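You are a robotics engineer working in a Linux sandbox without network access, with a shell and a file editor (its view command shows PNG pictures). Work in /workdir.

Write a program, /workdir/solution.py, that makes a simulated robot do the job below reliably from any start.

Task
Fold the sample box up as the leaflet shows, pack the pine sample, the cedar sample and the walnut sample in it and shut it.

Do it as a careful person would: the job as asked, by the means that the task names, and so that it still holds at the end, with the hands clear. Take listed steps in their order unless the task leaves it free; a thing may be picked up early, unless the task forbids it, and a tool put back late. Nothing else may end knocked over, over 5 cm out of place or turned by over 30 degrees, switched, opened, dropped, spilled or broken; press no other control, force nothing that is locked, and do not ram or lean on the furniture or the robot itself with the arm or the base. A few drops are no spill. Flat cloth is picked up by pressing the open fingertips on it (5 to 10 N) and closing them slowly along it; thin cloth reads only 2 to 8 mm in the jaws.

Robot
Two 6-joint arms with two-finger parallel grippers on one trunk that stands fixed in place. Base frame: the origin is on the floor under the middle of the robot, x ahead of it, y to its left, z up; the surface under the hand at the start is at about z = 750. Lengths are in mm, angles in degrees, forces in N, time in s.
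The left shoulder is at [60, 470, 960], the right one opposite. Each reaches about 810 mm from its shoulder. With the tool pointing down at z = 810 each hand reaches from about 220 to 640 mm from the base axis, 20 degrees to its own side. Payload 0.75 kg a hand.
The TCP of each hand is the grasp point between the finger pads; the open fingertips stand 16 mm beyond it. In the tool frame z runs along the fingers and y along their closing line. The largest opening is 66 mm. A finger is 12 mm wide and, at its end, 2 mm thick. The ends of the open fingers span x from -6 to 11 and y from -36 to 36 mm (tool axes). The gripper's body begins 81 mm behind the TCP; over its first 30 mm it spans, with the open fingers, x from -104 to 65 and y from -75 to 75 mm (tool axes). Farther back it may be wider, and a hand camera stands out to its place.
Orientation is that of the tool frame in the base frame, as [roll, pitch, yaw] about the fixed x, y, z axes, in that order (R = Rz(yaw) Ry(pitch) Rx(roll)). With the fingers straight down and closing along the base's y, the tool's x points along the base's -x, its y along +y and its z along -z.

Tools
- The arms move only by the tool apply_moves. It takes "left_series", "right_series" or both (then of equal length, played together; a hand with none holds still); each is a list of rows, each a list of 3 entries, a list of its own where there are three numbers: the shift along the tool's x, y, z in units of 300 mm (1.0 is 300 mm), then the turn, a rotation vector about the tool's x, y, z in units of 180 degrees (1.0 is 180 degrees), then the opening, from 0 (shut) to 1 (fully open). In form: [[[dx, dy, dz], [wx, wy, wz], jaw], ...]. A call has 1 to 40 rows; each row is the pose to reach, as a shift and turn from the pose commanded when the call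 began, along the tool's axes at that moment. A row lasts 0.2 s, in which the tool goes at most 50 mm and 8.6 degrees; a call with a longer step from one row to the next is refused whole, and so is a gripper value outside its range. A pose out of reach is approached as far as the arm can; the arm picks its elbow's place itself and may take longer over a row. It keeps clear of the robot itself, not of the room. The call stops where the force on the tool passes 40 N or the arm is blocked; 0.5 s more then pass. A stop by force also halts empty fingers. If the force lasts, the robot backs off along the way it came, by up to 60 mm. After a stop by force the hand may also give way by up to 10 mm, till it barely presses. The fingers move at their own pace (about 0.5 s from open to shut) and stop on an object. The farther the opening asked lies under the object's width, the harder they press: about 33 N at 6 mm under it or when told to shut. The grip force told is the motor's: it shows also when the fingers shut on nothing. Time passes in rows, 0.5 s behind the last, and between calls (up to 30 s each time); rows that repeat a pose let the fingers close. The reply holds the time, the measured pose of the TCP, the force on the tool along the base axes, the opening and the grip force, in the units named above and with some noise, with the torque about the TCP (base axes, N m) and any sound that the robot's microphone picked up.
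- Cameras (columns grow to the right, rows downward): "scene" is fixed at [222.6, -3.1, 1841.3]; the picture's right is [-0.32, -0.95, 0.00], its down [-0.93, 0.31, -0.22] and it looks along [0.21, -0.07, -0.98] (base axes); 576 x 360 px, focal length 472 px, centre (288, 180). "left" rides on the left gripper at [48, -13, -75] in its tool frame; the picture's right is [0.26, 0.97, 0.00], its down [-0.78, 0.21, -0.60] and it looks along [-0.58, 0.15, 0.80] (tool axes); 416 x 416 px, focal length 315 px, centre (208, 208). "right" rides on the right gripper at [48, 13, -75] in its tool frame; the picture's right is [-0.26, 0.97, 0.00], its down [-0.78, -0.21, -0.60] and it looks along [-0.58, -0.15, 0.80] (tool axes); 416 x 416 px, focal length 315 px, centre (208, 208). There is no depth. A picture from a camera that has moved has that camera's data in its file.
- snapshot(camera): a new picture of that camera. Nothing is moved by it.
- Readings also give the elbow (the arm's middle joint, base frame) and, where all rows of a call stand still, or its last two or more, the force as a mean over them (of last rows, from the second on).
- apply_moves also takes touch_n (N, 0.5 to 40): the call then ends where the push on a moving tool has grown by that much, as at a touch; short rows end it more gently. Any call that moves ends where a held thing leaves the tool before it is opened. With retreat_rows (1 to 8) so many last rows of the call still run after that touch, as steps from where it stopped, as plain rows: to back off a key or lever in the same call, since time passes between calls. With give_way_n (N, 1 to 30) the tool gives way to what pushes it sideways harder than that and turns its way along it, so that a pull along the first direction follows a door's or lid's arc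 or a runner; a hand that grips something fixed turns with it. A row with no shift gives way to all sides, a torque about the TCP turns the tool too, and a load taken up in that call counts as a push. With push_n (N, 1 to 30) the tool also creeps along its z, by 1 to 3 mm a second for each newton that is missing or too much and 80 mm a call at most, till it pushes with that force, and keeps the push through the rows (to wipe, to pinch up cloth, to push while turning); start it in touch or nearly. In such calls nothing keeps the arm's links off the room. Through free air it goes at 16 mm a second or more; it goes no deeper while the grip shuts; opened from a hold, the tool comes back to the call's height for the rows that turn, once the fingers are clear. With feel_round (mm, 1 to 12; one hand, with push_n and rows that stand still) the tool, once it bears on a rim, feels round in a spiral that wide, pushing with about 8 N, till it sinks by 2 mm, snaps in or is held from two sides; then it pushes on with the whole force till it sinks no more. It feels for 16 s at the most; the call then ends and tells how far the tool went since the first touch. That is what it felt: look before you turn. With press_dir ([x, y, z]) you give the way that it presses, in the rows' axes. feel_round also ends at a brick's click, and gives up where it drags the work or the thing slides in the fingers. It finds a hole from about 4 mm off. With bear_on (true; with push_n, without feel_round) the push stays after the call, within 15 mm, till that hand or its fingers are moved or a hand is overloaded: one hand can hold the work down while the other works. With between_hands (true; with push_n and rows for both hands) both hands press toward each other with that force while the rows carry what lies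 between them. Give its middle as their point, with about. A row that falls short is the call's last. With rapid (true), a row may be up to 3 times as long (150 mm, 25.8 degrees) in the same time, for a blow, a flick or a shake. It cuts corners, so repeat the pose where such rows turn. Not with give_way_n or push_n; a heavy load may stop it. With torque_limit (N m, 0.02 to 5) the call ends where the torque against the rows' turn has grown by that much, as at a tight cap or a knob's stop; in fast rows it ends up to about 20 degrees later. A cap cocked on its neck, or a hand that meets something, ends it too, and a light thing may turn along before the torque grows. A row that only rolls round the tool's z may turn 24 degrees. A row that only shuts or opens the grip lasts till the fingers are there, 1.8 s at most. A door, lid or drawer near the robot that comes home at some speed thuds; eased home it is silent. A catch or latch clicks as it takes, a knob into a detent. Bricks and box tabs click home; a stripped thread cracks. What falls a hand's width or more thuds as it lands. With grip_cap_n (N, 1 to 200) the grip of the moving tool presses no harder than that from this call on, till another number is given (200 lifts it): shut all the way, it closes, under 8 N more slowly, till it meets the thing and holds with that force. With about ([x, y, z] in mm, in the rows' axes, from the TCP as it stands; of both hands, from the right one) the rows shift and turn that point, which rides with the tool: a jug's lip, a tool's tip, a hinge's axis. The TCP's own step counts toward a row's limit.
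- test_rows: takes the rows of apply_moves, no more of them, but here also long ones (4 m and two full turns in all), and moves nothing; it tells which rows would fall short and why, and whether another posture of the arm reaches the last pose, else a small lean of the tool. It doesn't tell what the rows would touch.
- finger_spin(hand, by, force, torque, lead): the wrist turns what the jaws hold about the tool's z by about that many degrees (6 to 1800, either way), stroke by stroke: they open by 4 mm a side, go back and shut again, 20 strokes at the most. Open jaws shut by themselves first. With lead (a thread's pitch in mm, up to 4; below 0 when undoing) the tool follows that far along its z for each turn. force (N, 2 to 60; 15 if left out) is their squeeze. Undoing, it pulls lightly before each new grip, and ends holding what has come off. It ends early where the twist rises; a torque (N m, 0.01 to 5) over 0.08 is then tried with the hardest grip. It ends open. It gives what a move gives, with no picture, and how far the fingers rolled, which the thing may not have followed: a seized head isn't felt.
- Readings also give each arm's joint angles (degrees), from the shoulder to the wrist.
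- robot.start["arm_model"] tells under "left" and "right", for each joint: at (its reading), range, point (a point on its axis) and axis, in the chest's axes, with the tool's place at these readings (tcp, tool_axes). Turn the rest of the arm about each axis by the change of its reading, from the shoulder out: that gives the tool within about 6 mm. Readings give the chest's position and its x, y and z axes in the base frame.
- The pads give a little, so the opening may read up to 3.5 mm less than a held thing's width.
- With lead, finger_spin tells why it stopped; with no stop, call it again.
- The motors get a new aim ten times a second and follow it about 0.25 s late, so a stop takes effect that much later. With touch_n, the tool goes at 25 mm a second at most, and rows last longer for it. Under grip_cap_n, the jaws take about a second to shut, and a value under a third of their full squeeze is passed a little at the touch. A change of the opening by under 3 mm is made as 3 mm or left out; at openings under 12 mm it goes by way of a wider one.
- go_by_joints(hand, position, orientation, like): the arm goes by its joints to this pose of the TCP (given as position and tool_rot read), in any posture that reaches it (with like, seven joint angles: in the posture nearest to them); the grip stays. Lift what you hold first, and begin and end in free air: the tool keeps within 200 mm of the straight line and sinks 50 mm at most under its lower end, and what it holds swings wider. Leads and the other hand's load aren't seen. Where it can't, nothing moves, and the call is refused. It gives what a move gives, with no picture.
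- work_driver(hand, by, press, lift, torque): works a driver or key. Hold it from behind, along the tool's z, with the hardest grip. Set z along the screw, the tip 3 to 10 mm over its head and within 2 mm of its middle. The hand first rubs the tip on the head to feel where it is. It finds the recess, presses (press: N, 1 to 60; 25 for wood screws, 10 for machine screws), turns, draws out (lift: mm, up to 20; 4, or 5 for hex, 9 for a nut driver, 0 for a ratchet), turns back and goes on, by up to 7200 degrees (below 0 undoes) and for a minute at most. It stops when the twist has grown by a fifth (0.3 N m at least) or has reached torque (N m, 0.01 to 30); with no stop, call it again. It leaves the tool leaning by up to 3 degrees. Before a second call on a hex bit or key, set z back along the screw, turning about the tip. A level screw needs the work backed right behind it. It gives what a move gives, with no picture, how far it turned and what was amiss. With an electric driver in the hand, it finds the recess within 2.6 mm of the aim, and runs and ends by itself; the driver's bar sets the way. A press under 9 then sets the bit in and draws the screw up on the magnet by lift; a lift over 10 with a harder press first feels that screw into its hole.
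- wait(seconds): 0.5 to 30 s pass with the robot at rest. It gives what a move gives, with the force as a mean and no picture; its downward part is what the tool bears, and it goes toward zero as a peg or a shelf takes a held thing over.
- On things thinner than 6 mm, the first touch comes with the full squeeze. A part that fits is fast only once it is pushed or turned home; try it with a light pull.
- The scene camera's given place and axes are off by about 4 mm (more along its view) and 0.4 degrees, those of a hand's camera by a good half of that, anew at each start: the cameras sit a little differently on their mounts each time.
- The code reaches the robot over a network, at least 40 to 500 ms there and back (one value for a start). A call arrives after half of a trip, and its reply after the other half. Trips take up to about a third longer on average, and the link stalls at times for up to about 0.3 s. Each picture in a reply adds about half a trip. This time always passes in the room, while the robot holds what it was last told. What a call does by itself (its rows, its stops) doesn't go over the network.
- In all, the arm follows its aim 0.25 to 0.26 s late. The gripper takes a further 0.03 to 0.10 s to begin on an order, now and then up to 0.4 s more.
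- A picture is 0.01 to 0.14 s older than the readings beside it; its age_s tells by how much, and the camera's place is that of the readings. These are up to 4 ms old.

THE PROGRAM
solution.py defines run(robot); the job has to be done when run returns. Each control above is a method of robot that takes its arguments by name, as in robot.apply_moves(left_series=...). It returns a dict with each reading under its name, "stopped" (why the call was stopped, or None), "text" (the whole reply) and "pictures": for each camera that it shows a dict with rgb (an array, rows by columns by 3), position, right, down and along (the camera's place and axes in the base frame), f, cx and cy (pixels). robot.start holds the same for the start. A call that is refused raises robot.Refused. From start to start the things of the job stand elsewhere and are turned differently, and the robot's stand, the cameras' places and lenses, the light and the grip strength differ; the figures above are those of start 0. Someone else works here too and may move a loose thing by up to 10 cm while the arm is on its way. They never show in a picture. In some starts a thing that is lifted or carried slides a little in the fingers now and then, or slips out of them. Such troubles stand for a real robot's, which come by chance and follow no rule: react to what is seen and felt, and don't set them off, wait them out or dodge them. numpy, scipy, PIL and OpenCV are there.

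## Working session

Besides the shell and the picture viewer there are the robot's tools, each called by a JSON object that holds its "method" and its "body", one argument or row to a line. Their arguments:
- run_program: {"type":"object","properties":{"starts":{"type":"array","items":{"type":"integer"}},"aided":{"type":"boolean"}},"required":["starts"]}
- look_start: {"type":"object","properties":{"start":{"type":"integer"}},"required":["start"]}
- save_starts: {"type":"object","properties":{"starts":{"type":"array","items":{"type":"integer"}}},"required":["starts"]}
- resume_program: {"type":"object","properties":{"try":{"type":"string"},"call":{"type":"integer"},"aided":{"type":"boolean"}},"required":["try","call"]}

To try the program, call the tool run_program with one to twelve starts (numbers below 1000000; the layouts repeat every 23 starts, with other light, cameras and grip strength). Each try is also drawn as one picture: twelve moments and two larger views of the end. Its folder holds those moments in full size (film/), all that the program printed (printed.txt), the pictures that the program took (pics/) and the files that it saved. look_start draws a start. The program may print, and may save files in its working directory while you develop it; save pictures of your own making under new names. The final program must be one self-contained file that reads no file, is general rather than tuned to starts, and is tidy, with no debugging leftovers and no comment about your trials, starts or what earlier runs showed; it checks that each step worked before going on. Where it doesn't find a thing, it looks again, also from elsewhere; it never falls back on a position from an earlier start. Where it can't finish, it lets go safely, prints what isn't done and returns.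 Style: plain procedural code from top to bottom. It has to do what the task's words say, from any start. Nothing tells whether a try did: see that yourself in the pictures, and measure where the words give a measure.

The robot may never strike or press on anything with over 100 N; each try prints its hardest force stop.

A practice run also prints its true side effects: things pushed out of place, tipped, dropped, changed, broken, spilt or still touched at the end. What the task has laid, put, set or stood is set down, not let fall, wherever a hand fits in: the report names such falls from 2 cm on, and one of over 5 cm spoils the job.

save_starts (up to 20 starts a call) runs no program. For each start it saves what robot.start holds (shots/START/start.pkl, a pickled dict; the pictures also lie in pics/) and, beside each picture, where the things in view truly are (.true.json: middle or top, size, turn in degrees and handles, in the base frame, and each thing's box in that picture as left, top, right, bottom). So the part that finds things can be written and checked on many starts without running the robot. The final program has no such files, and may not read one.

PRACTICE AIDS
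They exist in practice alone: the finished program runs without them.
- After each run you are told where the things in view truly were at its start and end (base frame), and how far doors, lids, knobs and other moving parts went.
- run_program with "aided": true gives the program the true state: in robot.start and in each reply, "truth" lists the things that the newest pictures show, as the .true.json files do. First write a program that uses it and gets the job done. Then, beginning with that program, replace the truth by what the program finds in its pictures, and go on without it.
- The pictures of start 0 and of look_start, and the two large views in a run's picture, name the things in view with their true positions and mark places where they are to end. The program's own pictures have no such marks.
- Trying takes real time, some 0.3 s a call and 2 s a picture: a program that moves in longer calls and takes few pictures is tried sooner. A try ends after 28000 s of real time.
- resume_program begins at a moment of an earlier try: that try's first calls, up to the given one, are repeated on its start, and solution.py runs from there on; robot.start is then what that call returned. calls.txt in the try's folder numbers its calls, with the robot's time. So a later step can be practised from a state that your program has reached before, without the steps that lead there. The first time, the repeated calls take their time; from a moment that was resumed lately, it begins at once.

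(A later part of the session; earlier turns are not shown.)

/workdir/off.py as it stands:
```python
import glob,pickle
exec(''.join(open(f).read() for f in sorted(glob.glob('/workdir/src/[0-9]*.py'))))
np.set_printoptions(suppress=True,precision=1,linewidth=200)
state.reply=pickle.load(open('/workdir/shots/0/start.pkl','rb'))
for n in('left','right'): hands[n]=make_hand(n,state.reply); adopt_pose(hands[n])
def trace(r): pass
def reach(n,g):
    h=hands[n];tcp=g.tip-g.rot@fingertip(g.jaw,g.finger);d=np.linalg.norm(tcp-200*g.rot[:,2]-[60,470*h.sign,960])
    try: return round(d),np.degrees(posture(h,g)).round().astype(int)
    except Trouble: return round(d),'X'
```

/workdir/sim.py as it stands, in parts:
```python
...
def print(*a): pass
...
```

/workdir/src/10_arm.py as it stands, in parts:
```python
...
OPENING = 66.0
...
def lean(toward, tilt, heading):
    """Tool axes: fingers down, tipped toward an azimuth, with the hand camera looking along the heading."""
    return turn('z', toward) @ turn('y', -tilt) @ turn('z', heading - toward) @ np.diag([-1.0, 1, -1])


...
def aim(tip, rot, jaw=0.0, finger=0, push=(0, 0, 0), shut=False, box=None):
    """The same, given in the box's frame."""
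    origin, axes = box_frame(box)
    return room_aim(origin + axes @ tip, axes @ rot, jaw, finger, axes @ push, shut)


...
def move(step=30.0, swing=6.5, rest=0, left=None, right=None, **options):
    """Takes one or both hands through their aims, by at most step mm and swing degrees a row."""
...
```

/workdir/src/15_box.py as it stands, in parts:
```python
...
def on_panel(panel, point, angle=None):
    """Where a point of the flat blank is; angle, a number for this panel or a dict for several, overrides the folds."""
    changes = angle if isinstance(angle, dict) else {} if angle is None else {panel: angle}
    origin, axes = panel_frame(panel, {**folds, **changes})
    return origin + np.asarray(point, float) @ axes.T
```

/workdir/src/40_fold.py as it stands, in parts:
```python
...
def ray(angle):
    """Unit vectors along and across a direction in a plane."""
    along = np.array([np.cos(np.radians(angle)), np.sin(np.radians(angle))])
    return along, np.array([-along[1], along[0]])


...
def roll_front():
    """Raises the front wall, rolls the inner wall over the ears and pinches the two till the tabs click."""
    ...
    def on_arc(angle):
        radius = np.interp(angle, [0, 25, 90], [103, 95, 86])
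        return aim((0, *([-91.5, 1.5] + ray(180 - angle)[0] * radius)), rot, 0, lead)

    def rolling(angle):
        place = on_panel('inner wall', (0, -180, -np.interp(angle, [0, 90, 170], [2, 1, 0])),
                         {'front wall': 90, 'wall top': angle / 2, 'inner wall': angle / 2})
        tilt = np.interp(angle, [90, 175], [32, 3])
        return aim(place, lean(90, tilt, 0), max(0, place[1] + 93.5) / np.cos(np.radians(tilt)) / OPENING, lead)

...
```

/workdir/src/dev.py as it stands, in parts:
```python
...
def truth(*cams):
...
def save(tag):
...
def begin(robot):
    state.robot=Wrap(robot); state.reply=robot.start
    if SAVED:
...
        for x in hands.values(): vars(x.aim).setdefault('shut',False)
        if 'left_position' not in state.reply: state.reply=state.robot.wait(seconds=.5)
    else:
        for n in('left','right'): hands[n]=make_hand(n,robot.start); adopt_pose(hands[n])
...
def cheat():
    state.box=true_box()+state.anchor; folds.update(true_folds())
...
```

```bash
cd /workdir; cat src/10_arm.py src/15_box.py
```

```text
"""Folds the sample box, packs the three wood samples in it and shuts it."""
import re
from types import SimpleNamespace

import cv2
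import numpy as np
from scipy import ndimage
from scipy.optimize import least_squares
from scipy.spatial.transform import Rotation

TABLE = 750.0
JOINTS = [0, 1, 3, 4, 5, 6]                              # the readings that belong to real joints
SPRING = np.array([82.0, 250, 220, 30, 70, 21])          # N m / rad
LAG = np.radians([0.25, 0.68, 0.5, 0.2, 0.17, 0.4])      # by which friction keeps each joint behind
SAG = np.radians([0.0, 0.16, 0.13, 0.0, 0.0, 0.0])       # per N m of the arm's own weight
OPENING = 66.0

state = SimpleNamespace(robot=None, reply=None, box=np.array([430.0, 20.0, 0.0]), carrying=False)
hands = {}


class Trouble(Exception):
    """A step did not work."""


# ---------------------------------------------------------------- geometry

def turn(axis, degrees):
    """Rotation matrix about 'x', 'y' or 'z'."""
    return Rotation.from_euler(axis, degrees, degrees=True).as_matrix()


def spin(vector):
    """Rotation matrix of a rotation vector."""
    return cv2.Rodrigues(np.asarray(vector, float))[0]


def rotvec(matrix):
    return Rotation.from_matrix(matrix).as_rotvec()


def lean(toward, tilt, heading):
    """Tool axes: fingers down, tipped toward an azimuth, with the hand camera looking along the heading."""
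    return turn('z', toward) @ turn('y', -tilt) @ turn('z', heading - toward) @ np.diag([-1.0, 1, -1])


def box_frame(box=None):
    x, y, yaw = state.box if box is None else box
    return np.array([x, y, TABLE]), turn('z', yaw)


# ---------------------------------------------------------------- arm model

def forward(hand, q):
    """TCP, tool axes, Jacobian and joint points for the joint angles q."""
    rot, shift, axes, points = np.eye(3), np.zeros(3), [], []
    for axis, point, angle in zip(hand.axes, hand.points, q - hand.zero):
        axes.append(rot @ axis)
        points.append(rot @ point + shift)
        joint = spin(axis * angle)
        shift = shift + rot @ (point - joint @ point)
        rot = rot @ joint
    axes, points, tcp = np.array(axes), np.array(points), rot @ hand.tcp + shift
    return tcp, rot @ hand.tool, np.vstack([np.cross(axes, tcp - points).T, axes.T]), points


def inverse(hand, tcp, rot, q):
    """Joint angles for a tool pose, found from q on, and what is left of the distance."""
    weight = np.array([1, 1, 1, 200, 200, 200.0])
    for _ in range(60):
        p, r, jacobian, _ = forward(hand, q)
        miss = np.r_[tcp - p, rotvec(rot @ r.T)] * weight
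        if np.linalg.norm(miss) < 0.02:
            break
        jacobian = jacobian * weight[:, None]
        step = np.linalg.solve(jacobian.T @ jacobian + 4 * np.eye(6), jacobian.T @ miss)
        q = q + step * min(1, 0.3 / np.abs(step).max())
    return q, np.linalg.norm(miss)


def own_weight(hand, q):
    """Torque of the arm's weight at each joint, in N m."""
    tcp, rot, jacobian, p = forward(hand, q)
    torque = np.zeros(6)
    for centre, mass, last in ((0.4 * p[1] + 0.6 * p[2], 0.8, 1), (0.6 * p[2] + 0.4 * p[4], 0.35, 2),
                               (0.15 * p[2] + 0.85 * p[4], 0.4, 3), (tcp - 125 * rot[:, 2], 0.8, 5)):
        moments = np.cross(centre - p[:last + 1], [0, 0, -9.81e-3 * mass])
        torque[:last + 1] += (moments * jacobian[3:, :last + 1].T).sum(1)
    return torque


def make_hand(name, start):
    model, chest = start['arm_model'][name], np.array([0, 0, 960.0])
    axes = np.array(model['axis'])[JOINTS]
    u, _, v = np.linalg.svd(np.array(model['tool_axes']).T)
    return SimpleNamespace(
        name=name, sign=1 if name == 'left' else -1, zero=np.radians(model['at'])[JOINTS],
        axes=axes / np.linalg.norm(axes, axis=1)[:, None], points=np.array(model['point'])[JOINTS] + chest,
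        tcp=np.array(model['tcp']) + chest, tool=u @ v, limits=np.radians(model['range'])[JOINTS],
        offset=np.zeros(6), mount=np.zeros(6), bias=np.zeros(6), drag=np.zeros(6), order=None, aim=None)


def read_pose(hand):
    rot = Rotation.from_euler('xyz', state.reply[hand.name + '_tool_rot'], degrees=True).as_matrix()
    return np.array(state.reply[hand.name + '_position'], float), rot


def read_joints(hand):
    return inverse(hand, *read_pose(hand), np.radians(state.reply[hand.name + '_joint angles'])[JOINTS])[0]


def fingertip(jaw, finger):
    """The end of a finger in tool axes; finger is -1 or 1, or 0 for the point between the two."""
    return np.array([2.8, finger * jaw * OPENING / 2, 16.0])


def tip_now(hand, finger=0):
    """Where a fingertip truly is, in the box's frame."""
    tcp, rot, _, _ = forward(hand, read_joints(hand) + hand.offset)
    origin, axes = box_frame()
    return (tcp + rot @ fingertip(state.reply[hand.name + '_width'] / OPENING, finger) - origin) @ axes


# ---------------------------------------------------------------- motion

def room_aim(tip, rot, jaw=0.0, finger=0, push=(0, 0, 0), shut=False):
    """A place for a fingertip, with the force that it is to exert there, in the robot's base frame.

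    With shut, the jaws are told to close fully, and jaw is the opening at which the work will stop them.
    """
    return SimpleNamespace(tip=np.array(tip, float), rot=rot, jaw=jaw, finger=finger, push=np.array(push, float),
                           shut=shut)


def aim(tip, rot, jaw=0.0, finger=0, push=(0, 0, 0), shut=False, box=None):
    """The same, given in the box's frame."""
    origin, axes = box_frame(box)
    return room_aim(origin + axes @ tip, axes @ rot, jaw, finger, axes @ push, shut)


def tip_of(goal, finger):
    return goal.tip + goal.rot @ (fingertip(goal.jaw, finger) - fingertip(goal.jaw, goal.finger))


def between(a, b, share):
    start = tip_of(a, b.finger)
    return room_aim(start + (b.tip - start) * share, a.rot @ spin(rotvec(a.rot.T @ b.rot) * share),
                    a.jaw + (b.jaw - a.jaw) * share, b.finger, a.push + (b.push - a.push) * share, b.shut)


def joints_for(hand, goal, q):
    """The joint readings at which the hand truly is at the goal."""
    q, miss = inverse(hand, goal.tip - goal.rot @ fingertip(goal.jaw, goal.finger), goal.rot, q + hand.offset)
    if miss > 1:
        raise Trouble('a pose is out of the %s arm\'s reach' % hand.name)
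    return q - hand.offset


def order_for(hand, goal, q):
    """The pose to command so that the soft arm, against its weight and friction, rests at q and pushes as asked."""
    jacobian = forward(hand, q)[2]
    lever = goal.rot @ fingertip(goal.jaw, goal.finger)
    torque = (jacobian[:3].T @ goal.push + jacobian[3:].T @ np.cross(lever, goal.push)) / 1000
    return forward(hand, q + torque / SPRING - SAG * own_weight(hand, q) + LAG * hand.drag + hand.bias)[:2]


def adopt_aim(hand):
    """Takes the measured pose as the aim from which the next move begins."""
    tcp, rot, _, _ = forward(hand, read_joints(hand) + hand.offset)
    old = hand.aim or room_aim(tcp, rot, 1.0)
    hand.aim = room_aim(tcp + rot @ fingertip(old.jaw, 0), rot, old.jaw, 0, old.push, old.shut)


def adopt_pose(hand):
    """Takes the measured pose as the commanded one, as the robot does after a stop."""
    adopt_aim(hand)
    hand.order, hand.aim.push = read_pose(hand), np.zeros(3)


def move(step=30.0, swing=6.5, rest=0, left=None, right=None, **options):
    """Takes one or both hands through their aims, by at most step mm and swing degrees a row."""
    paths = {name: list(path) if isinstance(path, (list, tuple)) else [path]
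             for name, path in (('left', left), ('right', right)) if path is not None}
    goals = {name: [hands[name].aim] for name in paths}
    for i in range(max(len(path) for path in paths.values())):
        legs = {name: (goals[name][-1], path[min(i, len(path) - 1)]) for name, path in paths.items()}
        count = max(max(np.linalg.norm(b.tip - tip_of(a, b.finger)) / step, np.linalg.norm(b.push - a.push) / 6,
                        np.degrees(np.linalg.norm(rotvec(a.rot.T @ b.rot))) / swing, 1) for a, b in legs.values())
        count = int(np.ceil(count - 1e-6))
        for name, (a, b) in legs.items():
            goals[name] += [between(a, b, k / count) for k in range(1, count + 1)]
    rows = {}
    for name in paths:
        hand, q = hands[name], read_joints(hands[name])
        rows[name] = []
        for goal in goals[name][1:] + goals[name][-1:] * rest:
            q, before = joints_for(hand, goal, q), q
            hand.drag = np.clip(hand.drag + (q - before) / np.radians(0.15), -1, 1)
            rows[name].append((order_for(hand, goal, q), goal))
    send(rows, **options)


def send(rows, **options):
    """Plays rows of (commanded pose, aim), 40 to a call. Card that slides out between the fingers doesn't end them."""
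    while any(rows.values()):
        series = {}
        for name, part in rows.items():
            p0, r0 = hands[name].order
            series[name + '_series'] = [[list((p - p0) @ r0 / 300), list(rotvec(r0.T @ r) / np.pi),
                                         0.0 if goal.shut else float(goal.jaw)] for (p, r), goal in part[:40]]
        try:
            state.reply = state.robot.apply_moves(**series, **options, **({'rapid': True} if too_long(series) else {}))
        except state.robot.Refused as refusal:
            raise Trouble('a move was refused: %s' % refusal)
        for name, part in rows.items():
            hands[name].order, hands[name].aim = part[:40][-1]
        trace(rows)
        stop, played = state.reply['stopped'], 40
        if stop and 'left the tool' in stop and not state.carrying:
            count = max(len(part) for part in rows.values())
            played = min(int(re.search(r'row (\d+)', state.reply['text']).group(1)), count - 1)
            for name, hand in hands.items():
                rows.setdefault(name, [(hand.order, hand.aim)] * count)
                hand.order = read_pose(hand)
        elif stop:
            for hand in hands.values():
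                adopt_pose(hand)
            raise Trouble('a move was stopped: %s' % stop)
        for name in rows:
            if name + ' hand out of reach' in state.reply['text']:
                adopt_pose(hands[name])
                raise Trouble('the %s hand fell short of a pose' % name)
        rows = {name: part[played:] for name, part in rows.items()}


def too_long(series):
    for rows in series.values():
        shifts = np.diff([[0, 0, 0]] + [row[0] for row in rows], axis=0) * 300
        turns = Rotation.from_rotvec(np.array([[0, 0, 0]] + [row[1] for row in rows]) * np.pi)
        if np.linalg.norm(shifts, axis=1).max() > 49 or np.degrees((turns[:-1].inv() * turns[1:]).magnitude()).max() > 8.5:
            return True
    return False


def settle(*names, within=1.5, tries=4):
    """In free air, corrects the hands until their fingertips are where they were aimed."""
    for _ in range(tries):
        todo = {}
        for name in names:
            hand, q = hands[name], read_joints(hands[name])
            miss = joints_for(hand, hand.aim, q) - q
            if np.linalg.norm(forward(hand, q)[2][:3] @ miss) > within:
                hand.bias += miss * np.where(miss * hand.drag > 0, 0.9, 0.3)
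                todo[name] = hand.aim
        if not todo:
            break
        move(**todo)


def posture(hand, goal):
    """The joint readings for a goal with the elbow up and the wrist unwound."""
    facing = np.arctan2(hand.sign * 470 - goal.tip[1], goal.tip[0] - 60) * hand.sign
    heading = np.arctan2(-goal.rot[1, 0], -goal.rot[0, 0])
    roll = (heading * hand.sign + facing + np.pi) % (2 * np.pi) - np.pi
    return joints_for(hand, goal, np.array([facing, 0.4, 1.5, 0, 1.2, roll]))


def travel(name, goal):
    """Goes by the joints, through free air; this also tells the program which pose is commanded."""
    hand = hands[name]
    q = posture(hand, goal)
    hand.drag = np.sign(q - read_joints(hand))
    tcp, rot = order_for(hand, goal, q)
    try:
        state.reply = state.robot.go_by_joints(
            hand=name, position=list(tcp), orientation=list(Rotation.from_matrix(rot).as_euler('xyz', degrees=True)),
            like=list(np.degrees(np.insert(q, 2, 0))))
    except state.robot.Refused as refusal:
        raise Trouble('a move was refused: %s' % refusal)
    hand.order, hand.aim = (tcp, rot), goal
    trace({name: 0})



# ---------------------------------------------------------------- the box

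# panel: (the panel that it hangs on, the direction in which it lies when flat, how far out its crease runs)
PANELS = {
    'far side': ('floor', 0, 86.5), 'near side': ('floor', 180, 86.5),
    'far front ear': ('far side', -90, 88), 'near front ear': ('near side', -90, 88),
    'far back ear': ('far side', 90, 88), 'near back ear': ('near side', 90, 88),
    'front wall': ('floor', -90, 91.5), 'wall top': ('front wall', -90, 142.6), 'inner wall': ('wall top', -90, 149.5),
    'back wall': ('floor', 90, 91.5), 'lid': ('back wall', 90, 142.6), 'flap': ('lid', 90, 316),
    'far wing': ('lid', 0, 81.6), 'near wing': ('lid', 180, 81.6)}
folds = dict.fromkeys(PANELS, 0.0)


def panel_frame(panel, angles=None):
    """The shift and turn that take a panel's points from the flat blank to their place in the box's frame."""
    if panel == 'floor':
        return np.zeros(3), np.eye(3)
    angles = folds if angles is None else angles
    parent, outward, distance = PANELS[panel]
    out = turn('z', outward)[:, 0]
    hinge, fold = out * distance + [0, 0, 1.5], spin(np.cross(out, [0, 0, 1]) * np.radians(angles[panel]))
    origin, axes = panel_frame(parent, angles)
    return origin + axes @ (hinge - fold @ hinge), axes @ fold


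def on_panel(panel, point, angle=None):
    """Where a point of the flat blank is; angle, a number for this panel or a dict for several, overrides the folds."""
    changes = angle if isinstance(angle, dict) else {} if angle is None else {panel: angle}
    origin, axes = panel_frame(panel, {**folds, **changes})
    return origin + np.asarray(point, float) @ axes.T
```

```bash
cd /workdir; cat src/40_fold.py src/dev.py body.py sim.py mk.py
```

```text
# ---------------------------------------------------------------- folding

def raised(goal, height):
    """The same aim higher up, without its push."""
    return room_aim(goal.tip + [0, 0, height], goal.rot, goal.jaw, goal.finger, shut=goal.shut)


def ray(angle):
    """Unit vectors along and across a direction in a plane."""
    along = np.array([np.cos(np.radians(angle)), np.sin(np.radians(angle))])
    return along, np.array([-along[1], along[0]])


def pause(seconds):
    state.reply = state.robot.wait(seconds=seconds)


def hold_down(name, spot, force=14):
    """Sets a hand's shut fingers on the box's floor and presses it to the table."""
    goal = aim((*spot, 5), lean(-90, 24, -90) if name == 'left' else lean(82, 35, 82), push=(0, 0, -6))
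    move(**{name: raised(goal, 95)})
    move(**{name: [raised(goal, 10), goal]}, step=20)
    bear(name, (0, 0, -force))


def bear(name, push):
    """Makes a hand that is in touch with the box push with this force from where it is."""
    hand = hands[name]
    hand.drag[:] = 0
    adopt_aim(hand)
    move(**{name: room_aim(hand.aim.tip, hand.aim.rot, hand.aim.jaw, 0, box_frame()[1] @ push, hand.aim.shut)})


def let_off(name, height=90):
    """Takes the push off a hand and lifts it straight up from where it is."""
    hand = hands[name]
    adopt_aim(hand)
    move(**{name: [raised(hand.aim, 1), raised(hand.aim, 12), raised(hand.aim, height)]})


def rim_aim(name, crease, outward, rot):
    """For a panel that lies flat: makes aims for the outer finger by its distance out from the crease and height."""
    axes = turn('z', outward)
    finger = 1 if rot[:, 1] @ axes[:, 0] > 0 else -1
    corner = 4.7 * abs(rot[2, 0])

    def at(out, z, push=(0, 0), jaw=1.0):
        return aim([*crease, 0] + axes @ [out, 0, z + corner], rot, jaw, finger, axes @ [push[0], 0, push[1]])

    def where():
        out, _, z = (tip_now(hands[name], finger) - [*crease, 0]) @ axes
        return np.array([out, z - corner])
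    return at, where


def prise(name, at, where, length, push, lift, top):
    """Lifts a panel that lies flat by the friction on its edge, so that it stays a little off the table."""
    def on_edge(angle):
        along, across = ray(angle)
        return at(*(along * length - across * 2), -push * along + across * lift * min(1, angle / 33))

    move(**{name: at(length + 8, 85)})
    move(**{name: [at(length + 8, 10), at(length + 8, 0, (0, -4))]}, step=20)
    move(**{name: [at(length, 0, (-4, -4)), at(length, 0, (-push, -3))]}, step=4, rest=1)
    move(**{name: [on_edge(angle) for angle in np.linspace(5, top, 9)]}, rest=15)
    print('rim', where(), np.hypot(*where()))
    move(**{name: [at(*(ray(top * 0.7)[0] * length), (-4, 0)), at(length + 3, 20), at(length + 9, 12)]}, step=8)


def fold_side(side):
    """Raises the far (1) or near (-1) side and folds it over so far that it springs back to upright."""
    line, tilt = (5, 31) if side == 1 else (-25, 12)
    crease, outward = (86.5 * side, line), 90 - 90 * side
    at, where = rim_aim('left', crease, outward, turn('y', 13 * side) @ lean(-90, tilt, -90))
    over = rim_aim('left', crease, outward, turn('y', 10 * side) @ lean(-90, 33, -90))[0]

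    def behind(angle):
        along, across = ray(angle)
        place = [0, 1.5] - across * 1.5 + (along * 51 - ray(76)[0] * 10 if angle < 76 else along * 41)
        return (at if angle < 85 else over)(*place, ray(max(150, 90 + angle))[0] * 3,
                  np.interp(angle, [50, 110], [1, 0.55]))

    move(left=aim((140 * side, 130, 110), lean(-90, tilt - 5, -90), 1))
    hold_down('right', (-40 * side, line))
    bear('right', (5 * side, 0, -24))
    prise('left', at, where, 51, 13, 7, 38)
    truth()
    move(left=[at(59, 0, (0, -2)), at(49, 0, (-3, -1))], step=6)
    angle = 144
    move(left=[behind(a) for a in np.linspace(16, angle, 18)])
    for _ in range(4):
        out, z = where()
        reached = np.degrees(np.arctan2(z - 1.5, out) + 1.5 / np.hypot(out, z))
        print('angle', angle, reached)
        if reached > 141:
            break
        angle += min(145 - reached, 8)
        move(left=behind(angle))
    pause(7)
    move(left=[over(-20, 38, jaw=0.55), over(-5, 44, jaw=0.55), over(12, 46, jaw=0.55), at(14, 90, jaw=0.55)], step=12)
    move(left=aim((100 * side, 130, 110), lean(-90, tilt - 5, -90), 1))
    let_off('right')
    truth()


def fold_ear(side, end):
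    """Pushes a back (1) or front (-1) ear in, low down and so far that it springs back to square."""
    name = 'left' if end == 1 else 'right'
    wall = 'far side' if side == 1 else 'near side'
    ear = wall[:-4] + ('back ear' if end == 1 else 'front ear')
    tilt = {(1, 1): 22, (-1, 1): 5, (1, -1): 30, (-1, -1): 15}[side, end]
    rot = lean(-90 * end, tilt, -90 * end)
    outer = 1 if rot[0, 1] * side > 0 else -1

    def behind(angle, gap):
        rolled = turn('y', side * np.interp(angle, [50, 120], [14, -5])) @ rot
        place = on_panel(ear, (np.interp(angle, [45, 110], [99, 116]) * side, 130 * end, -gap), angle)
        return aim(place, rolled, np.interp(angle, [100, 135], [0.8, 0]), outer)

    move(**{name: raised(behind(folds[ear], 14), 70)})
    move(**{name: behind(folds[ear], 14)}, step=20)
    move(**{name: [behind(a, np.interp(a, [0, 90], [0, 5])) for a in np.linspace(folds[ear], 158, 15)]})
    pause(7)
    truth()
    away = aim(on_panel(ear, (116 * side, 130 * end, -10), 75), rot)
    move(**{name: [behind(140, 5), aim(on_panel(ear, (116 * side, 130 * end, -6), 110), rot), away, raised(away, 60)]}, step=15)
    folds[ear] = 90
    truth()


def right_side(side):
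    """Pushes a side, which the folding of its ears has made lean out, upright again."""
    rot = lean(75, 33, 85) if side == 1 else lean(110, 15, 90)
    outer = 1 if rot[0, 1] * side > 0 else -1

    def at(x, z):
        return aim((x * side, -60, z), rot, 0.8, outer)

    move(right=[at(116, 80), at(116, 36), at(86 + side, 36)], step=20)
    pause(3)
    truth()
    move(right=[at(108, 36), at(108, 80)], step=15)
    truth()


def roll_front():
    """Raises the front wall, rolls the inner wall over the ears and pinches the two till the tabs click."""
    at, where = rim_aim('right', (0, -146), -90, lean(90, 16, 0))
    prise('right', at, where, 52, 10, 5, 60)
    truth()
    rot = lean(90, 32, 0)
    lead = 1 if rot[1, 1] > 0 else -1

    def on_arc(angle):
        radius = np.interp(angle, [0, 25, 90], [103, 95, 86])
        return aim((0, *([-91.5, 1.5] + ray(180 - angle)[0] * radius)), rot, 0, lead)

    def rolling(angle):
        place = on_panel('inner wall', (0, -180, -np.interp(angle, [0, 90, 170], [2, 1, 0])),
                         {'front wall': 90, 'wall top': angle / 2, 'inner wall': angle / 2})
        tilt = np.interp(angle, [90, 175], [32, 3])
        return aim(place, lean(90, tilt, 0), max(0, place[1] + 93.5) / np.cos(np.radians(tilt)) / OPENING, lead)

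    move(right=[aim((0, -212, 14), rot, 0, lead), aim((0, -210, 1), rot, 0, lead, (0, 0, -2))], step=10)
    move(right=[on_arc(a) for a in (0, 10, 20, 30, 40)], step=12); truth()
    move(right=[on_arc(a) for a in (50, 60, 70, 80)] + [rolling(a) for a in (0, 15, 30)], step=15); truth()
    pause(4)
    for angles in ((45, 60, 75, 90), (100, 110, 120, 130), (140, 150, 160), (167, 174)):
        move(right=[rolling(a) for a in angles], step=8); truth()
    move(right=aim((0, -88, 24), lean(90, 2, 0), 10 / OPENING, shut=True), rest=4)
    truth()
    for f in (8, 16, 24):
        bear('right', (0, 0, -f)); truth()
    let_off('left')
    move(right=aim((0, -88, 24), lean(90, 2, 0), 0.6)); truth()

import pickle, os
np.set_printoptions(suppress=True,precision=1,linewidth=200)
state.calls=0; state.verbose=True
def trace(rows):
    r=state.reply
    extra=[l for l in r['text'].split('\n') if not l.startswith(('t:','left_','right_','chest','left joints','right joints','stops so'))]
    if not(state.verbose or extra): return
    o,ax=box_frame()
    for n in rows:
        h=hands[n];t=tip_now(h,h.aim.finger);R=forward(h,read_joints(h)+h.offset)[1]
        print('#%d %s %.0f'%(state.calls,n[0],r['t']),'tip',t,'e',t-(h.aim.tip-o)@ax,'r%.1f'%np.degrees(np.linalg.norm(rotvec(R@h.aim.rot.T))),'F',np.round(np.array(r[n+'_force'])@ax).astype(int),'w%.1f/%.0f'%(r[n+'_width'],r[n+'_finger_force']),*extra)
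class Wrap:
    def __init__(s,r): s.r=r; s.Refused=r.Refused; s.start=r.start
    def __getattr__(s,k):
        def f(**kw):
            state.calls+=1; return getattr(s.r,k)(**kw)
        return f
def things(r):
    t=r.get('truth',[]); t=t['things'] if isinstance(t,dict) else t
    return {x['name'].replace('sample box ',''):x for x in t}
def truth(*cams):
    T={}
    for c in cams or('scene',): T.update(things(state.robot.snapshot(camera=c)))
    b=T.get('sample box',{})
    new={''.join(w[0] for w in k.split()):round(v['now']) for k,v in T.items() if 'now' in v}
    old=state.__dict__.setdefault('told',{})
    ch={k:v for k,v in sorted(new.items()) if abs(v-old.get(k,0))>=2}; old.update(ch)
    print('  T',*[int(c) for c in b.get('centre',[])],b.get('yaw'),b.get('tilt'),' '.join('%s=%d'%kv for kv in ch.items()))
    return T
def save(tag):
    pickle.dump(({k:v for k,v in vars(state).items() if k not in('robot','reply')}|{'folds':folds},hands),open('state_%s.pkl'%tag,'wb')); print('SAVED',tag,'call',state.calls)
def begin(robot):
    state.robot=Wrap(robot); state.reply=robot.start
    if SAVED:
        s,h=pickle.loads(SAVED); vars(state).update(s); hands.update(h); state.verbose=True; folds.update(s.get('folds',{}))
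        for x in hands.values(): vars(x.aim).setdefault('shut',False)
        if 'left_position' not in state.reply: state.reply=state.robot.wait(seconds=.5)
    else:
        for n in('left','right'): hands[n]=make_hand(n,robot.start); adopt_pose(hands[n])
NAMES={k:k.replace('far','right').replace('near','left').replace('wing','lid wing').replace('flap','lid flap') for k in PANELS}
def true_folds(*cams):
    T={}
    for c in cams or('scene',): T.update(things(state.robot.snapshot(camera=c)))
    return {k:T[v]['now'] for k,v in NAMES.items() if v in T}
def true_box():
    b=things(state.robot.snapshot(camera='scene'))['sample box']; return np.array([*b['centre'][:2],b['yaw']])
def anchor(): state.anchor=state.box-true_box()
def cheat():
    state.box=true_box()+state.anchor; folds.update(true_folds())
def keep(tag,*names):
    vs=[take_view(n) for n in names]; T=true_folds('scene',*names)
    pickle.dump((vs,state.box,true_box()+state.anchor,{**folds,**T},hands),open('view_%s.pkl'%tag,'wb'))
def run(robot):
    begin(robot); state.verbose=False
    roll_front(); save('rolled')
"""Kinematic dry run: from sim import *; step('name', lambda: ...)"""
exec(open('/workdir/off.py').read())
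from scipy.spatial import cKDTree
def cloud(x,y,z,d=12):
    g=np.stack(np.meshgrid(*[np.linspace(a,b,max(2,int(abs(b-a)/d)+1)) for a,b in(x,y,z)]),-1).reshape(-1,3); return g
BODY=np.vstack([cloud((-15,20),(-75,75),(-111,-81)),cloud((45,65),(-22,22),(-90,-65)),cloud((-104,-55),(-28,28),(-125,-90)),cloud((-30,30),(-30,30),(-225,-111),20)])
def fingers(jaw):
    P=[]
    for z in np.arange(16,-81,-8.):
        d=16-z;w=min(25,4.7+.29*d)
        for s in(-1,1):
            for x in(-w,0,w):
                for y in(d*.07,2+min(d,60)*.34): P.append([2.8+x,s*(jaw*33+y),z])
    return np.array(P)
EXT={'far side':((88,137),(-89,89)),'near side':((-137,-88),(-89,89)),'far front ear':((89,135),(-147,-89)),'near front ear':((-135,-89),(-147,-89)),'far back ear':((89,135),(89,147)),'near back ear':((-135,-89),(89,147)),'front wall':((-88,88),(-142,-92)),'inner wall':((-82,82),(-198,-150)),'back wall':((-88,88),(92,142)),'lid':((-81,81),(143,316)),'flap':((-72,72),(316,358)),'far wing':((82,125),(180,300)),'near wing':((-125,-82),(180,300))}
log={}
def note(k,v,lo=True):
    log[k]=v if k not in log else (min if lo else max)(log[k],v)
def put(h,q,goal):
    tcp,rot,_,p=forward(h,q);n=h.name;h.q=q;h.aim=goal;h.order=(tcp,rot)
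    state.reply[n+'_position']=tcp;state.reply[n+'_tool_rot']=Rotation.from_matrix(rot).as_euler('xyz',degrees=True);state.reply[n+'_joint angles']=np.degrees(np.insert(q,2,0));state.reply[n+'_width']=goal.jaw*66
    h.body=tcp+BODY@rot.T;h.all=np.vstack([h.body,tcp+fingers(goal.jaw)@rot.T])
    h.arm=np.linspace(p[2],p[4],12)
def check(h):
    n=h.name[0];d=np.degrees(h.q);_,_,_,p=forward(h,h.q)
    note(n+' reach',np.linalg.norm(p[4]-p[1]),0);note(n+' j5lo',d[4]);note(n+' j5hi',d[4],0);note(n+' j4',abs(d[3]),0);note(n+' j6',abs(d[5]),0)
    A=h.all;note(n+' plat',np.maximum(A[:,0]-180,A[:,2]-833).min());note(n+' xmax',A[A[:,2]<1000][:,0].max() if (A[:,2]<1000).any() else 0,0);note(n+' zbody',h.body[:,2].min()-750)
    o,ax=box_frame();C=np.vstack([on_panel(k,cloud(*v,(1.5,1.6),10)) for k,v in EXT.items()])@ax.T+o
    note(n+' card',cKDTree(C).query(h.body)[0].min())
def send(rows,**k):
    for i in range(max(len(r) for r in rows.values())):
        for n,r in rows.items():
            h=hands[n];g=r[i][1];put(h,joints_for(h,g,h.q),g);check(h)
        a,b=hands.values();note('hands',cKDTree(np.vstack([a.all])).query(b.all)[0].min());note('arms',min(cKDTree(np.vstack([a.all,a.arm])).query(b.arm)[0].min(),cKDTree(b.all).query(a.arm)[0].min())-35)
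    note('rows',log.get('rows',0)+i+1,0)
def place(n,g): put(hands[n],posture(hands[n],g),g)
def pause(s): pass
def truth(*a): pass
def save(*a): pass
def keep(*a): pass
def cheat(*a): pass
_print=print
def print(*a): pass
def step(name,f):
    log.clear()
    try: f()
    except Trouble as e: _print('TROUBLE',e)
    out=name+': '
    for n in'lr':
        if n+' reach' in log: out+='%s[reach %d j5 %d..%d j4 %d j6 %d plat %d xmax %d zbody %d card %d] '%(n,*[log[n+' '+k] for k in('reach','j5lo','j5hi','j4','j6','plat','xmax','zbody','card')])
    _print(out+'hands %d arms %d rows %d'%(log.get('hands',-1),log.get('arms',-1),log.get('rows',0)))
state.box=np.array([418,90,0.])
place('left',aim((0,190,110),lean(-90,30,-90),1));place('right',aim((0,-130,110),lean(90,25,90),1))
import sys,glob
s=''.join(open(f).read() for f in sorted(glob.glob('src/[0-9]*.py')))+open('src/dev.py').read()
s+='SAVED=%r\n'%(open(sys.argv[1],'rb').read() if len(sys.argv)>1 else None)+open('body.py').read()
open('solution.py','w').write(s);compile(s,'solution.py','exec')
```

```bash
cd /workdir; cat src/20_see.py src/30_cal.py off.py p.sh; cat tmp/t2.py; ls runs/036_start0 runs/036_start0/film; cat runs/036_start0/printed.txt | tail -40
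```

```text
# ---------------------------------------------------------------- pictures of the flat blank

def mirrored(lines):
    return lines + [((-b[0], b[1]), (-a[0], a[1])) for a, b in lines]


def along_lines(lines):
    """Points along lines on the blank's upper face, with the normal to the right of each line."""
    points, normals = [], []
    for a, b in np.array(lines, float):
        length = np.linalg.norm(b - a)
        way = (b - a) / length
        for distance in np.linspace(2, length - 2, max(2, int(length / 3))):
            points.append([*(a + way * distance), 3.0])
            normals.append([way[1], -way[0], 0.0])
    return np.array(points), np.array(normals)


HALF_OUTLINE = [(0, -198), (81, -198), (83, -149), (88, -147), (126, -147), (135.5, -127), (137.3, -89), (137.3, 89),
                (135.5, 127), (126, 147), (84, 147), (100, 159), (125.2, 195), (125.2, 292), (83, 309), (77, 317),
                (66, 358.5), (0, 358.5)]
OUTLINE = np.array(HALF_OUTLINE + [(-x, y) for x, y in HALF_OUTLINE[::-1]])
RIMS = along_lines(mirrored([
    ((0, -198), (29, -198)), ((33, -201), (64, -201)), ((80.8, -198), (82.8, -150)), ((91, -147), (125, -147)),
    ((125.7, -146.4), (136, -126.3)), ((135.5, -126), (135.5, -91)), ((137.3, -88), (137.3, 88)),
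    ((135.5, 91), (135.5, 126)), ((136, 126.3), (125.7, 146.4)), ((125, 146.8), (100, 146.8)),
    ((125.1, 195), (125.1, 292)), ((125.5, 292), (83, 309)), ((76.9, 316.7), (65.9, 358.7)), ((66, 358.5), (0, 358.5))]))
CREASES = along_lines([((-80, y), (80, y)) for y in (91.6, 142.7, 315.7)] + [((-25, -91.8), (25, -91.8))] + mirrored([
    ((86.4, -85), (86.4, 85)), ((81.8, 150), (81.8, 305)), ((92, 88), (132, 88)), ((92, -87.5), (132, -87.5)),
    ((33, -84.7), (64, -84.7)), ((88.5, -140), (88.5, -95)), ((88.3, 95), (88.3, 140))]))


def take_view(name):
    """A hand camera's picture, as lightness and redness, with what is needed to tell where it was taken from."""
    hand = hands[name]
    picture = state.robot.snapshot(camera=name)['pictures'][name]
    smooth = ndimage.gaussian_filter(picture['rgb'].astype(float), (0.8, 0.8, 0)) + 4
    light = np.log(smooth.sum(2))
    u, _, v = np.linalg.svd(np.array([picture['right'], picture['down'], picture['along']]).T)
    tcp, rot = read_pose(hand)
    return SimpleNamespace(
        hand=hand, q=read_joints(hand), place=(np.array(picture['position']) - tcp) @ rot, axes=rot.T @ u @ v,
        f=picture['f'], centre=np.array([picture['cx'], picture['cy']]) - 0.5, rgb=smooth, light=light,
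        red=np.log(smooth[..., 0] / smooth[..., 2]), clear=(light > np.percentile(light, 75) - 0.75).astype(float))


def camera_of(view, box=None, offset=None, mount=None):
    """The camera's place and axes in the box's frame."""
    offset = view.hand.offset if offset is None else offset
    mount = view.hand.mount if mount is None else mount
    tcp, rot, _, _ = forward(view.hand, view.q + offset)
    origin, axes = box_frame(box)
    return (tcp + rot @ (view.place + mount[:3]) - origin) @ axes, axes.T @ rot @ spin(mount[3:]) @ view.axes


def project(view, camera, points):
    local = (points - camera[0]) @ camera[1]
    return local[..., :2] / np.maximum(local[..., 2:], 1) * view.f + view.centre


def sample(image, pixels):
    return ndimage.map_coordinates(image, [pixels[..., 1], pixels[..., 0]], order=1)


def match_outline(view, camera, span, turns):
    """The shift and turn of the blank, from where it is thought to lie, at which its rim fits the picture best."""
    cell, n = 2.0, int(span / 2)
    xs, ys = np.arange(-230 - span, 230 + span, cell), np.arange(-250 - span, 410 + span, cell)
    grid = np.stack([*np.meshgrid(xs, ys), np.full((len(ys), len(xs)), 2.0)], -1)
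    pixels = project(view, camera, grid)
    clear = (sample(ndimage.minimum_filter(view.clear, 5), pixels) > 0.99).astype(np.float32)
    red = sample(view.red, pixels).astype(np.float32)
    mean = cv2.blur(red * clear, (13, 13)) / (cv2.blur(clear, (13, 13)) + 1e-3)
    contrast = np.clip((red - mean) / 0.06, -1, 1) * clear
    best = (-np.inf, None)
    for yaw in turns:
        inside = np.zeros(clear.shape, np.uint8)
        corners = (OUTLINE @ turn('z', yaw)[:2, :2].T - [xs[0], ys[0]]) / cell
        cv2.fillPoly(inside, [np.int32(corners * 16)], 1, shift=4)
        inside = inside.astype(np.float32)
        score = cv2.matchTemplate(contrast, (inside - cv2.blur(inside, (13, 13)))[n:-n, n:-n], cv2.TM_CCORR)
        row, column = np.unravel_index(score.argmax(), score.shape)
        if score.max() > best[0]:
            best = score.max(), np.array([(column - n) * cell, (row - n) * cell, yaw])
    return best


def find_lines(view, camera, reach):
    """Points of the flat blank's rim and creases, the pixels where they are seen, and the lines' normals there."""
    found = []
    across = np.arange(-reach - 4, reach + 4.01, 0.25)
    for (points, normals), is_rim in ((RIMS, True), (CREASES, False)):
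        points = points.copy()
        if is_rim:
            points[((camera[0] - points) * normals).sum(1) > 0, 2] = 0
        pixels = project(view, camera, points[:, None] + normals[:, None] * across[None, :, None])
        clear = sample(view.clear, pixels)
        profile = ndimage.uniform_filter1d(sample(view.red if is_rim else view.light, pixels), 3, axis=0)
        if is_rim:
            mean = ndimage.uniform_filter1d(profile, 13, axis=1)
            strength = (mean[:, 10:-22] - mean[:, 22:-10]) / 0.08
        else:
            mean = ndimage.uniform_filter1d(profile, 7, axis=1)
            strength = (np.minimum(profile[:, :-32], profile[:, 32:]) - mean[:, 16:-16]) / 0.02
        peak = strength.argmax(1)
        good = (clear.mean(1) > 0.85) & (clear[:, 0] > 0.9) & (clear[:, -1] > 0.9)
        good &= (strength.max(1) > 1) & (peak > 0) & (peak < strength.shape[1] - 1)
        way = project(view, camera, points + np.cross(normals, [0, 0, 1])) - project(view, camera, points)
        way = way[:, ::-1] * [-1, 1] / (np.linalg.norm(way, axis=1)[:, None] + 1e-9)
        found.append((points[good], pixels[np.arange(len(peak)), peak + 16][good], way[good]))
    return [np.concatenate(part) for part in zip(*found)]


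def line_misses(view, camera, lines):
    return ((project(view, camera, lines[0]) - lines[1]) * lines[2]).sum(1)


def lock_on_blank(view, span=50, turns=range(-8, 9, 2)):
    """The camera pose, free of the arm's readings, from which the flat blank looks as it does in the view."""
    camera = camera_of(view)
    x, y, yaw = match_outline(view, camera, span, turns)[1]
    camera = (camera[0] - [x, y, 0]) @ turn('z', yaw), turn('z', -yaw) @ camera[1]
    for reach in (10, 7, 5, 4, 3):
        lines = find_lines(view, camera, reach)

        def misses(change):
            moved = camera[0] + change[:3], spin(change[3:]) @ camera[1]
            return np.r_[line_misses(view, moved, lines), change[:3] * 0.05, change[3:] * 10]
        change = least_squares(misses, np.zeros(6), loss='cauchy', f_scale=reach / 4, x_scale=[3] * 3 + [0.01] * 3).x
        camera = camera[0] + change[:3], spin(change[3:]) @ camera[1]
    view.lines = find_lines(view, camera, 2.5)
    view.fit = np.sum(np.abs(line_misses(view, camera, view.lines)) < 1)
    return camera


def solve_arms(views):
    """Fits the joints' zero errors, the cameras' seats and the blank's place to the lines seen."""
    spread = np.r_[np.radians([0.5, 0.5, 0.5, 3, 1.5, 4]), 1.5, 1.5, 3.5, np.radians([0.25] * 3)]
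    start = state.box.copy()

    def parts(x, name):
        values = x[3:15] * spread if name == 'left' else x[15:27] * spread
        return values[:6], values[6:]

    def misses(x):
        return np.concatenate([line_misses(v, camera_of(v, start + x[:3], *parts(x, v.hand.name)), v.lines)
                               for v in views] + [x[3:] * 3, x[:3] * 0.01])
    x = least_squares(misses, np.zeros(27), loss='soft_l1', f_scale=3).x
    x = least_squares(misses, x, loss='cauchy', f_scale=2).x
    state.box = start + x[:3]
    for name, hand in hands.items():
        hand.offset, hand.mount = parts(x, name)
    return [np.median(np.abs(line_misses(v, camera_of(v), v.lines))) for v in views]


def view_aim(name, target, distance, rot):
    """The aim at which a hand's camera looks at a point of the box from a distance."""
    sign = hands[name].sign
    camera = np.array([*target, 0.0]) - rot @ [-0.58, 0.15 * sign, 0.8] * distance
    return aim(camera + rot @ (fingertip(1, 0) - [48, -13 * sign, -75]), rot, 1.0)


def park(name):
    sign = hands[name].sign
    travel(name, room_aim([330, 430 * sign, 980], lean(0, 0, -20 * sign), 1.0))


def calibrate():
    """Looks at the flat blank with each hand from several postures, and so learns the arms' errors."""
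    views = []
    for name, target in (('right', (0, -60)), ('left', (0, 140))):
        sign = hands[name].sign
        for distance, toward, tilt, heading in ((330, -50, 5, -90), (280, 20, 35, -140), (280, 130, 12, -50),
                                                (300, -50, 5, 0), (280, -110, 35, 40)):
            goal = view_aim(name, target, distance, lean(toward * sign, tilt, heading * sign))
            move(**{name: goal}, step=40, swing=8)
            view = take_view(name)
            lock_on_blank(view)
            print(name, view.fit)
            views.append(view)
        move(**{name: room_aim([330, 400 * sign, 960], lean(0, 0, -20 * sign), 1.0)}, step=40, swing=8)
    print(np.round(solve_arms(views), 2) * 100)
    for view in views:
        view.lines = find_lines(view, camera_of(view), 2.5)
    print(np.round(solve_arms(views), 2) * 100)
    for h in hands.values(): print(np.degrees(h.offset), h.mount[:3], np.degrees(h.mount[3:]), state.box)


def place_from(view, camera):
    """Sets the box's place so that the view, which was matched from the given camera pose, agrees with the arm."""
    seen = camera_of(view)
    yaw = np.degrees(rotvec(seen[1] @ camera[1].T)[2])
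    shift = box_frame()[1] @ (seen[0] - turn('z', yaw) @ camera[0])
    start = state.box + [shift[0], shift[1], yaw]
    state.box = least_squares(lambda box: line_misses(view, camera_of(view, box), view.lines), start,
                              loss='cauchy', f_scale=2).x


def find_flat(name='left'):
    sign = hands[name].sign
    move(**{name: view_aim(name, (0, 60), 290, lean(-50 * sign, 5, -80 * sign))})
    view = take_view(name)
    place_from(view, lock_on_blank(view))
    print('flat', view.fit, state.box, np.median(abs(line_misses(view, camera_of(view), view.lines))).round(2))


def slide(new, press=4, tilt=25):
    rl, rr = lean(-70, 0, -70), lean(70, tilt, 70)
    a, b = (0, 200), (0, -60)
    move(left=aim((*a, 40), rl, 1), right=aim((*b, 40), rr, 1))
    move(left=aim((*a, 3), rl, 1, push=(0, 0, -press)), right=aim((*b, 5), rr, 1, push=(0, 0, -press)), step=10)
    move(left=aim((*a, 3), rl, 1, push=(0, 0, -press), box=new), right=aim((*b, 5), rr, 1, push=(0, 0, -press), box=new), step=6, swing=2)
    state.box = np.array(new, float)
    move(left=aim((*a, 60), rl, 1), right=aim((b[0], b[1] - 20, 60), rr, 1), step=15)

import glob,pickle
exec(''.join(open(f).read() for f in sorted(glob.glob('/workdir/src/[0-9]*.py'))))
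np.set_printoptions(suppress=True,precision=1,linewidth=200)
state.reply=pickle.load(open('/workdir/shots/0/start.pkl','rb'))
for n in('left','right'): hands[n]=make_hand(n,state.reply); adopt_pose(hands[n])
def trace(r): pass
def reach(n,g):
    h=hands[n];tcp=g.tip-g.rot@fingertip(g.jaw,g.finger);d=np.linalg.norm(tcp-200*g.rot[:,2]-[60,470*h.sign,960])
    try: return round(d),np.degrees(posture(h,g)).round().astype(int)
    except Trouble: return round(d),'X'
#!/bin/bash
cat $(ls -d /workdir/runs/* | tail -1)/printed.txt | head -${1:-200}
exec(open('sim.py').read())
for k in folds: folds[k]=80 if 'side' in k else 90 if 'ear' in k else 0
hold_down('left',(0,68))
for s in(1,-1): step('right',lambda:right_side(s))
step('roll',roll_front)
runs/036_start0:
calls.txt
film
film.png
pics
printed.txt
solution.py
state_rolled.pkl

runs/036_start0/film:
00_256s.png
01_256s.png
02_270s.png
03_275s.png
04_278s.png
05_287s.png
06_290s.png
07_294s.png
08_296s.png
09_297s.png
10_301s.png
11_301s.png
rim [24.  46.3] 52.18577917026909
  T 418 86 751 -1.0 0 iw=11 wt=14
  T 418 86 752 -1.0 0 fw=14 iw=20 wt=27
  T 418 86 751 -1.0 0 fw=74 iw=22 rfe=87
  T 418 86 751 -1.0 0 fw=91 iw=27 lfe=92 rfe=94 wt=40
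  T 418 86 751 -1.0 0 iw=37 lfe=100 rfe=98 wt=60
#181 r 289 tip [  5.7 -68.8  43.6] e [ 5.7  4.  17.9] r1.9 F [-7 -9  0] w20.0/6 stopped in row 3 (right hand): the held thing left the tool; the commanded pose is now the measured one
  T 418 86 751 -1.0 0 iw=83 lfe=93 rfe=93 rs=86 wt=54
#184 r 291 tip [  6.5 -78.2  41.5] e [ 6.5  1.7 18.7] r1.8 F [-4 -4  0] w10.6/22 stopped in row 2 (right hand): the held thing left the tool; the commanded pose is now the measured one
  T 419 86 751 -1.0 0 fw=89 iw=106 lfe=90 rfe=90 wt=48
  T 419 86 751 -1.0 0 iw=123 ls=88 rs=88 wt=52
  T 419 86 751 -1.0 0 
  T 419 86 751 -1.0 0 wt=54
  T 419 86 751 -1.0 0 
  T 418 75 752 -1.0 1 fw=84 iw=91 wt=39
SAVED rolled call 197
```

View /workdir/start0/pics/000_scene.png

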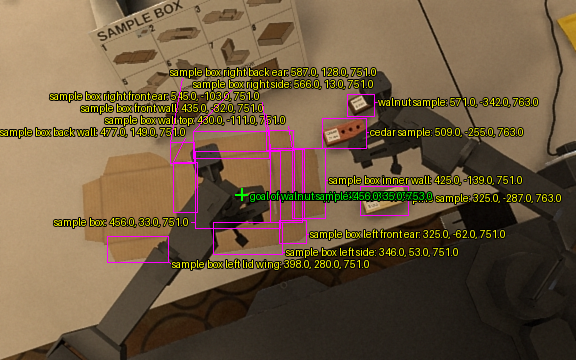

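View /workdir/runs/036_start0/film.png

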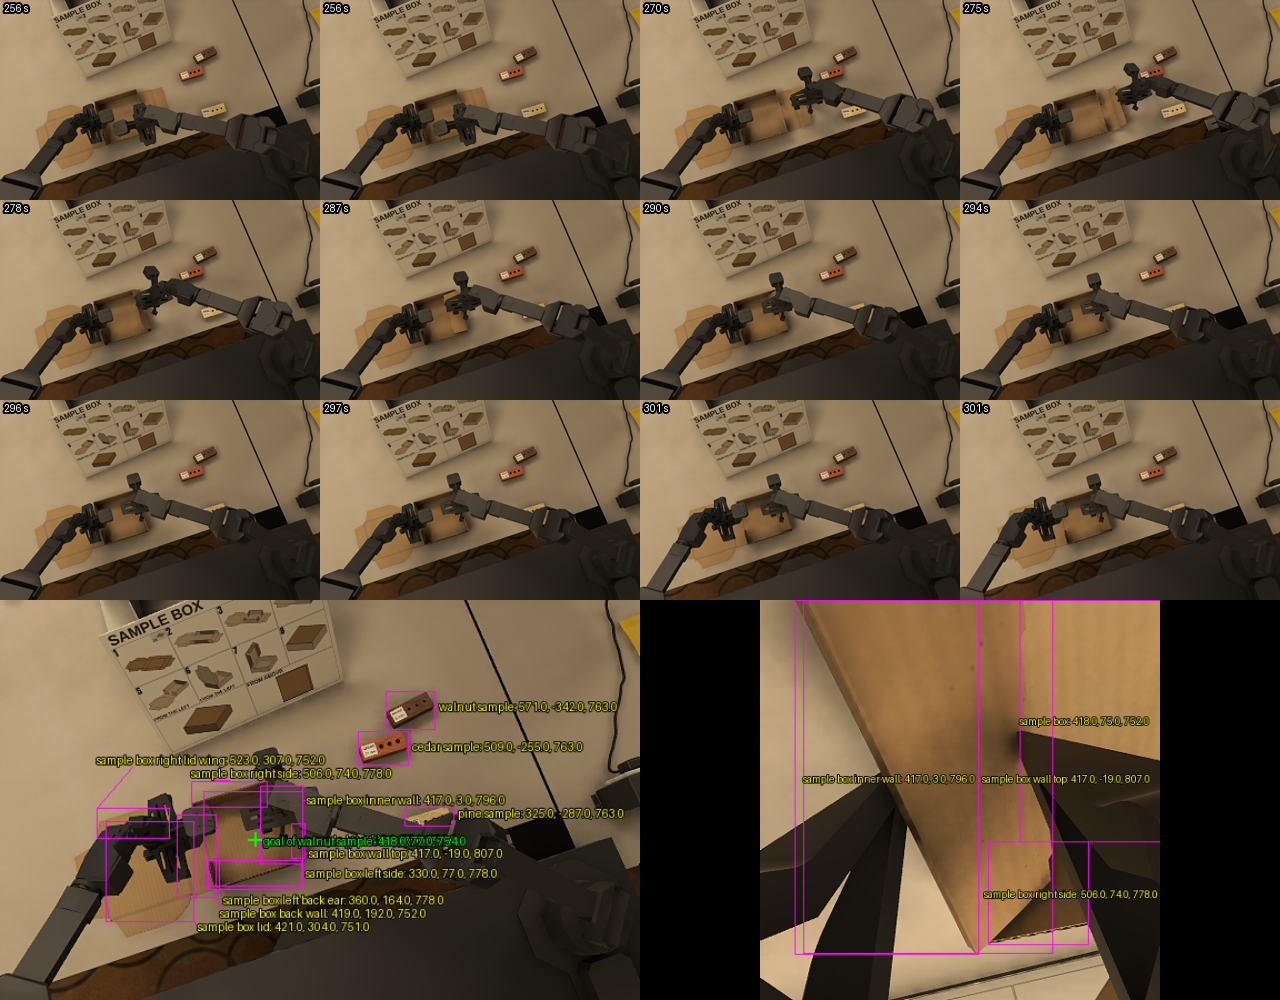

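```bash
cd /workdir; python3 - <<'E'
s=open('src/40_fold.py').read()
i=s.index("    def rolling(angle):")
s=s[:i]+'''    def rolling(angle):
        top = min(88, angle * 0.58)
        angles = {'front wall': 90, 'wall top': top, 'inner wall': angle - top}
        place = on_panel('inner wall', (0, -np.interp(angle, [0, 90, 150], [178, 184, 190]), -1), angles)
        tilt = np.interp(angle, [90, 170], [30, 0])
        push = np.interp(angle, [0, 45, 120, 170], [2, 9, 9, 0]) * np.array([0, *ray(-angle)[0]])
        return aim(place, lean(90, tilt, 0), max(0, place[1] + 95) / np.cos(np.radians(tilt)) / OPENING, lead, push)

    move(right=[aim((0, -212, 14), rot, 0, lead), aim((0, -210, 1), rot, 0, lead, (0, 0, -2))], step=10)
    move(right=[on_arc(a) for a in (0, 10, 20, 30, 40)], step=12); truth()
    move(right=[on_arc(a) for a in (50, 60, 70, 80)] + [rolling(a) for a in (0, 15, 30)], step=15); truth()
    save('wall')
    state.verbose=True
    for angles in ((45, 60), (75, 90), (100, 110), (120, 130), (140, 150), (160,), (170,), (178,)):
        move(right=[rolling(a) for a in angles], step=8); truth()
    move(right=aim((0, -88, 12), lean(90, 0, 0), 10 / OPENING, shut=True), rest=4)
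    truth()
    save('pinched')
    move(right=aim((0, -88, 12), lean(90, 0, 0), 0.6)); truth()
'''
open('src/40_fold.py','w').write(s)
E
cat > body.py <<'E'
def run(robot):
    begin(robot); state.verbose=False
    cheat(); print(state.box)
    roll_front(); save('rolled')
E
python3 tmp/t2.py; python3 mk.py runs/034_start0/state_upright.pkl
```

```text
right: r[reach 574 j5 39..50 j4 25 j6 57 plat 174 xmax 569 zbody 65 card 47] hands 43 arms 141 rows 16
right: r[reach 564 j5 49..63 j4 20 j6 50 plat 81 xmax 544 zbody 94 card 51] hands 4 arms 106 rows 19
roll: r[reach 596 j5 34..81 j4 52 j6 52 plat 93 xmax 524 zbody 43 card 34] hands 24 arms 89 rows 109
```

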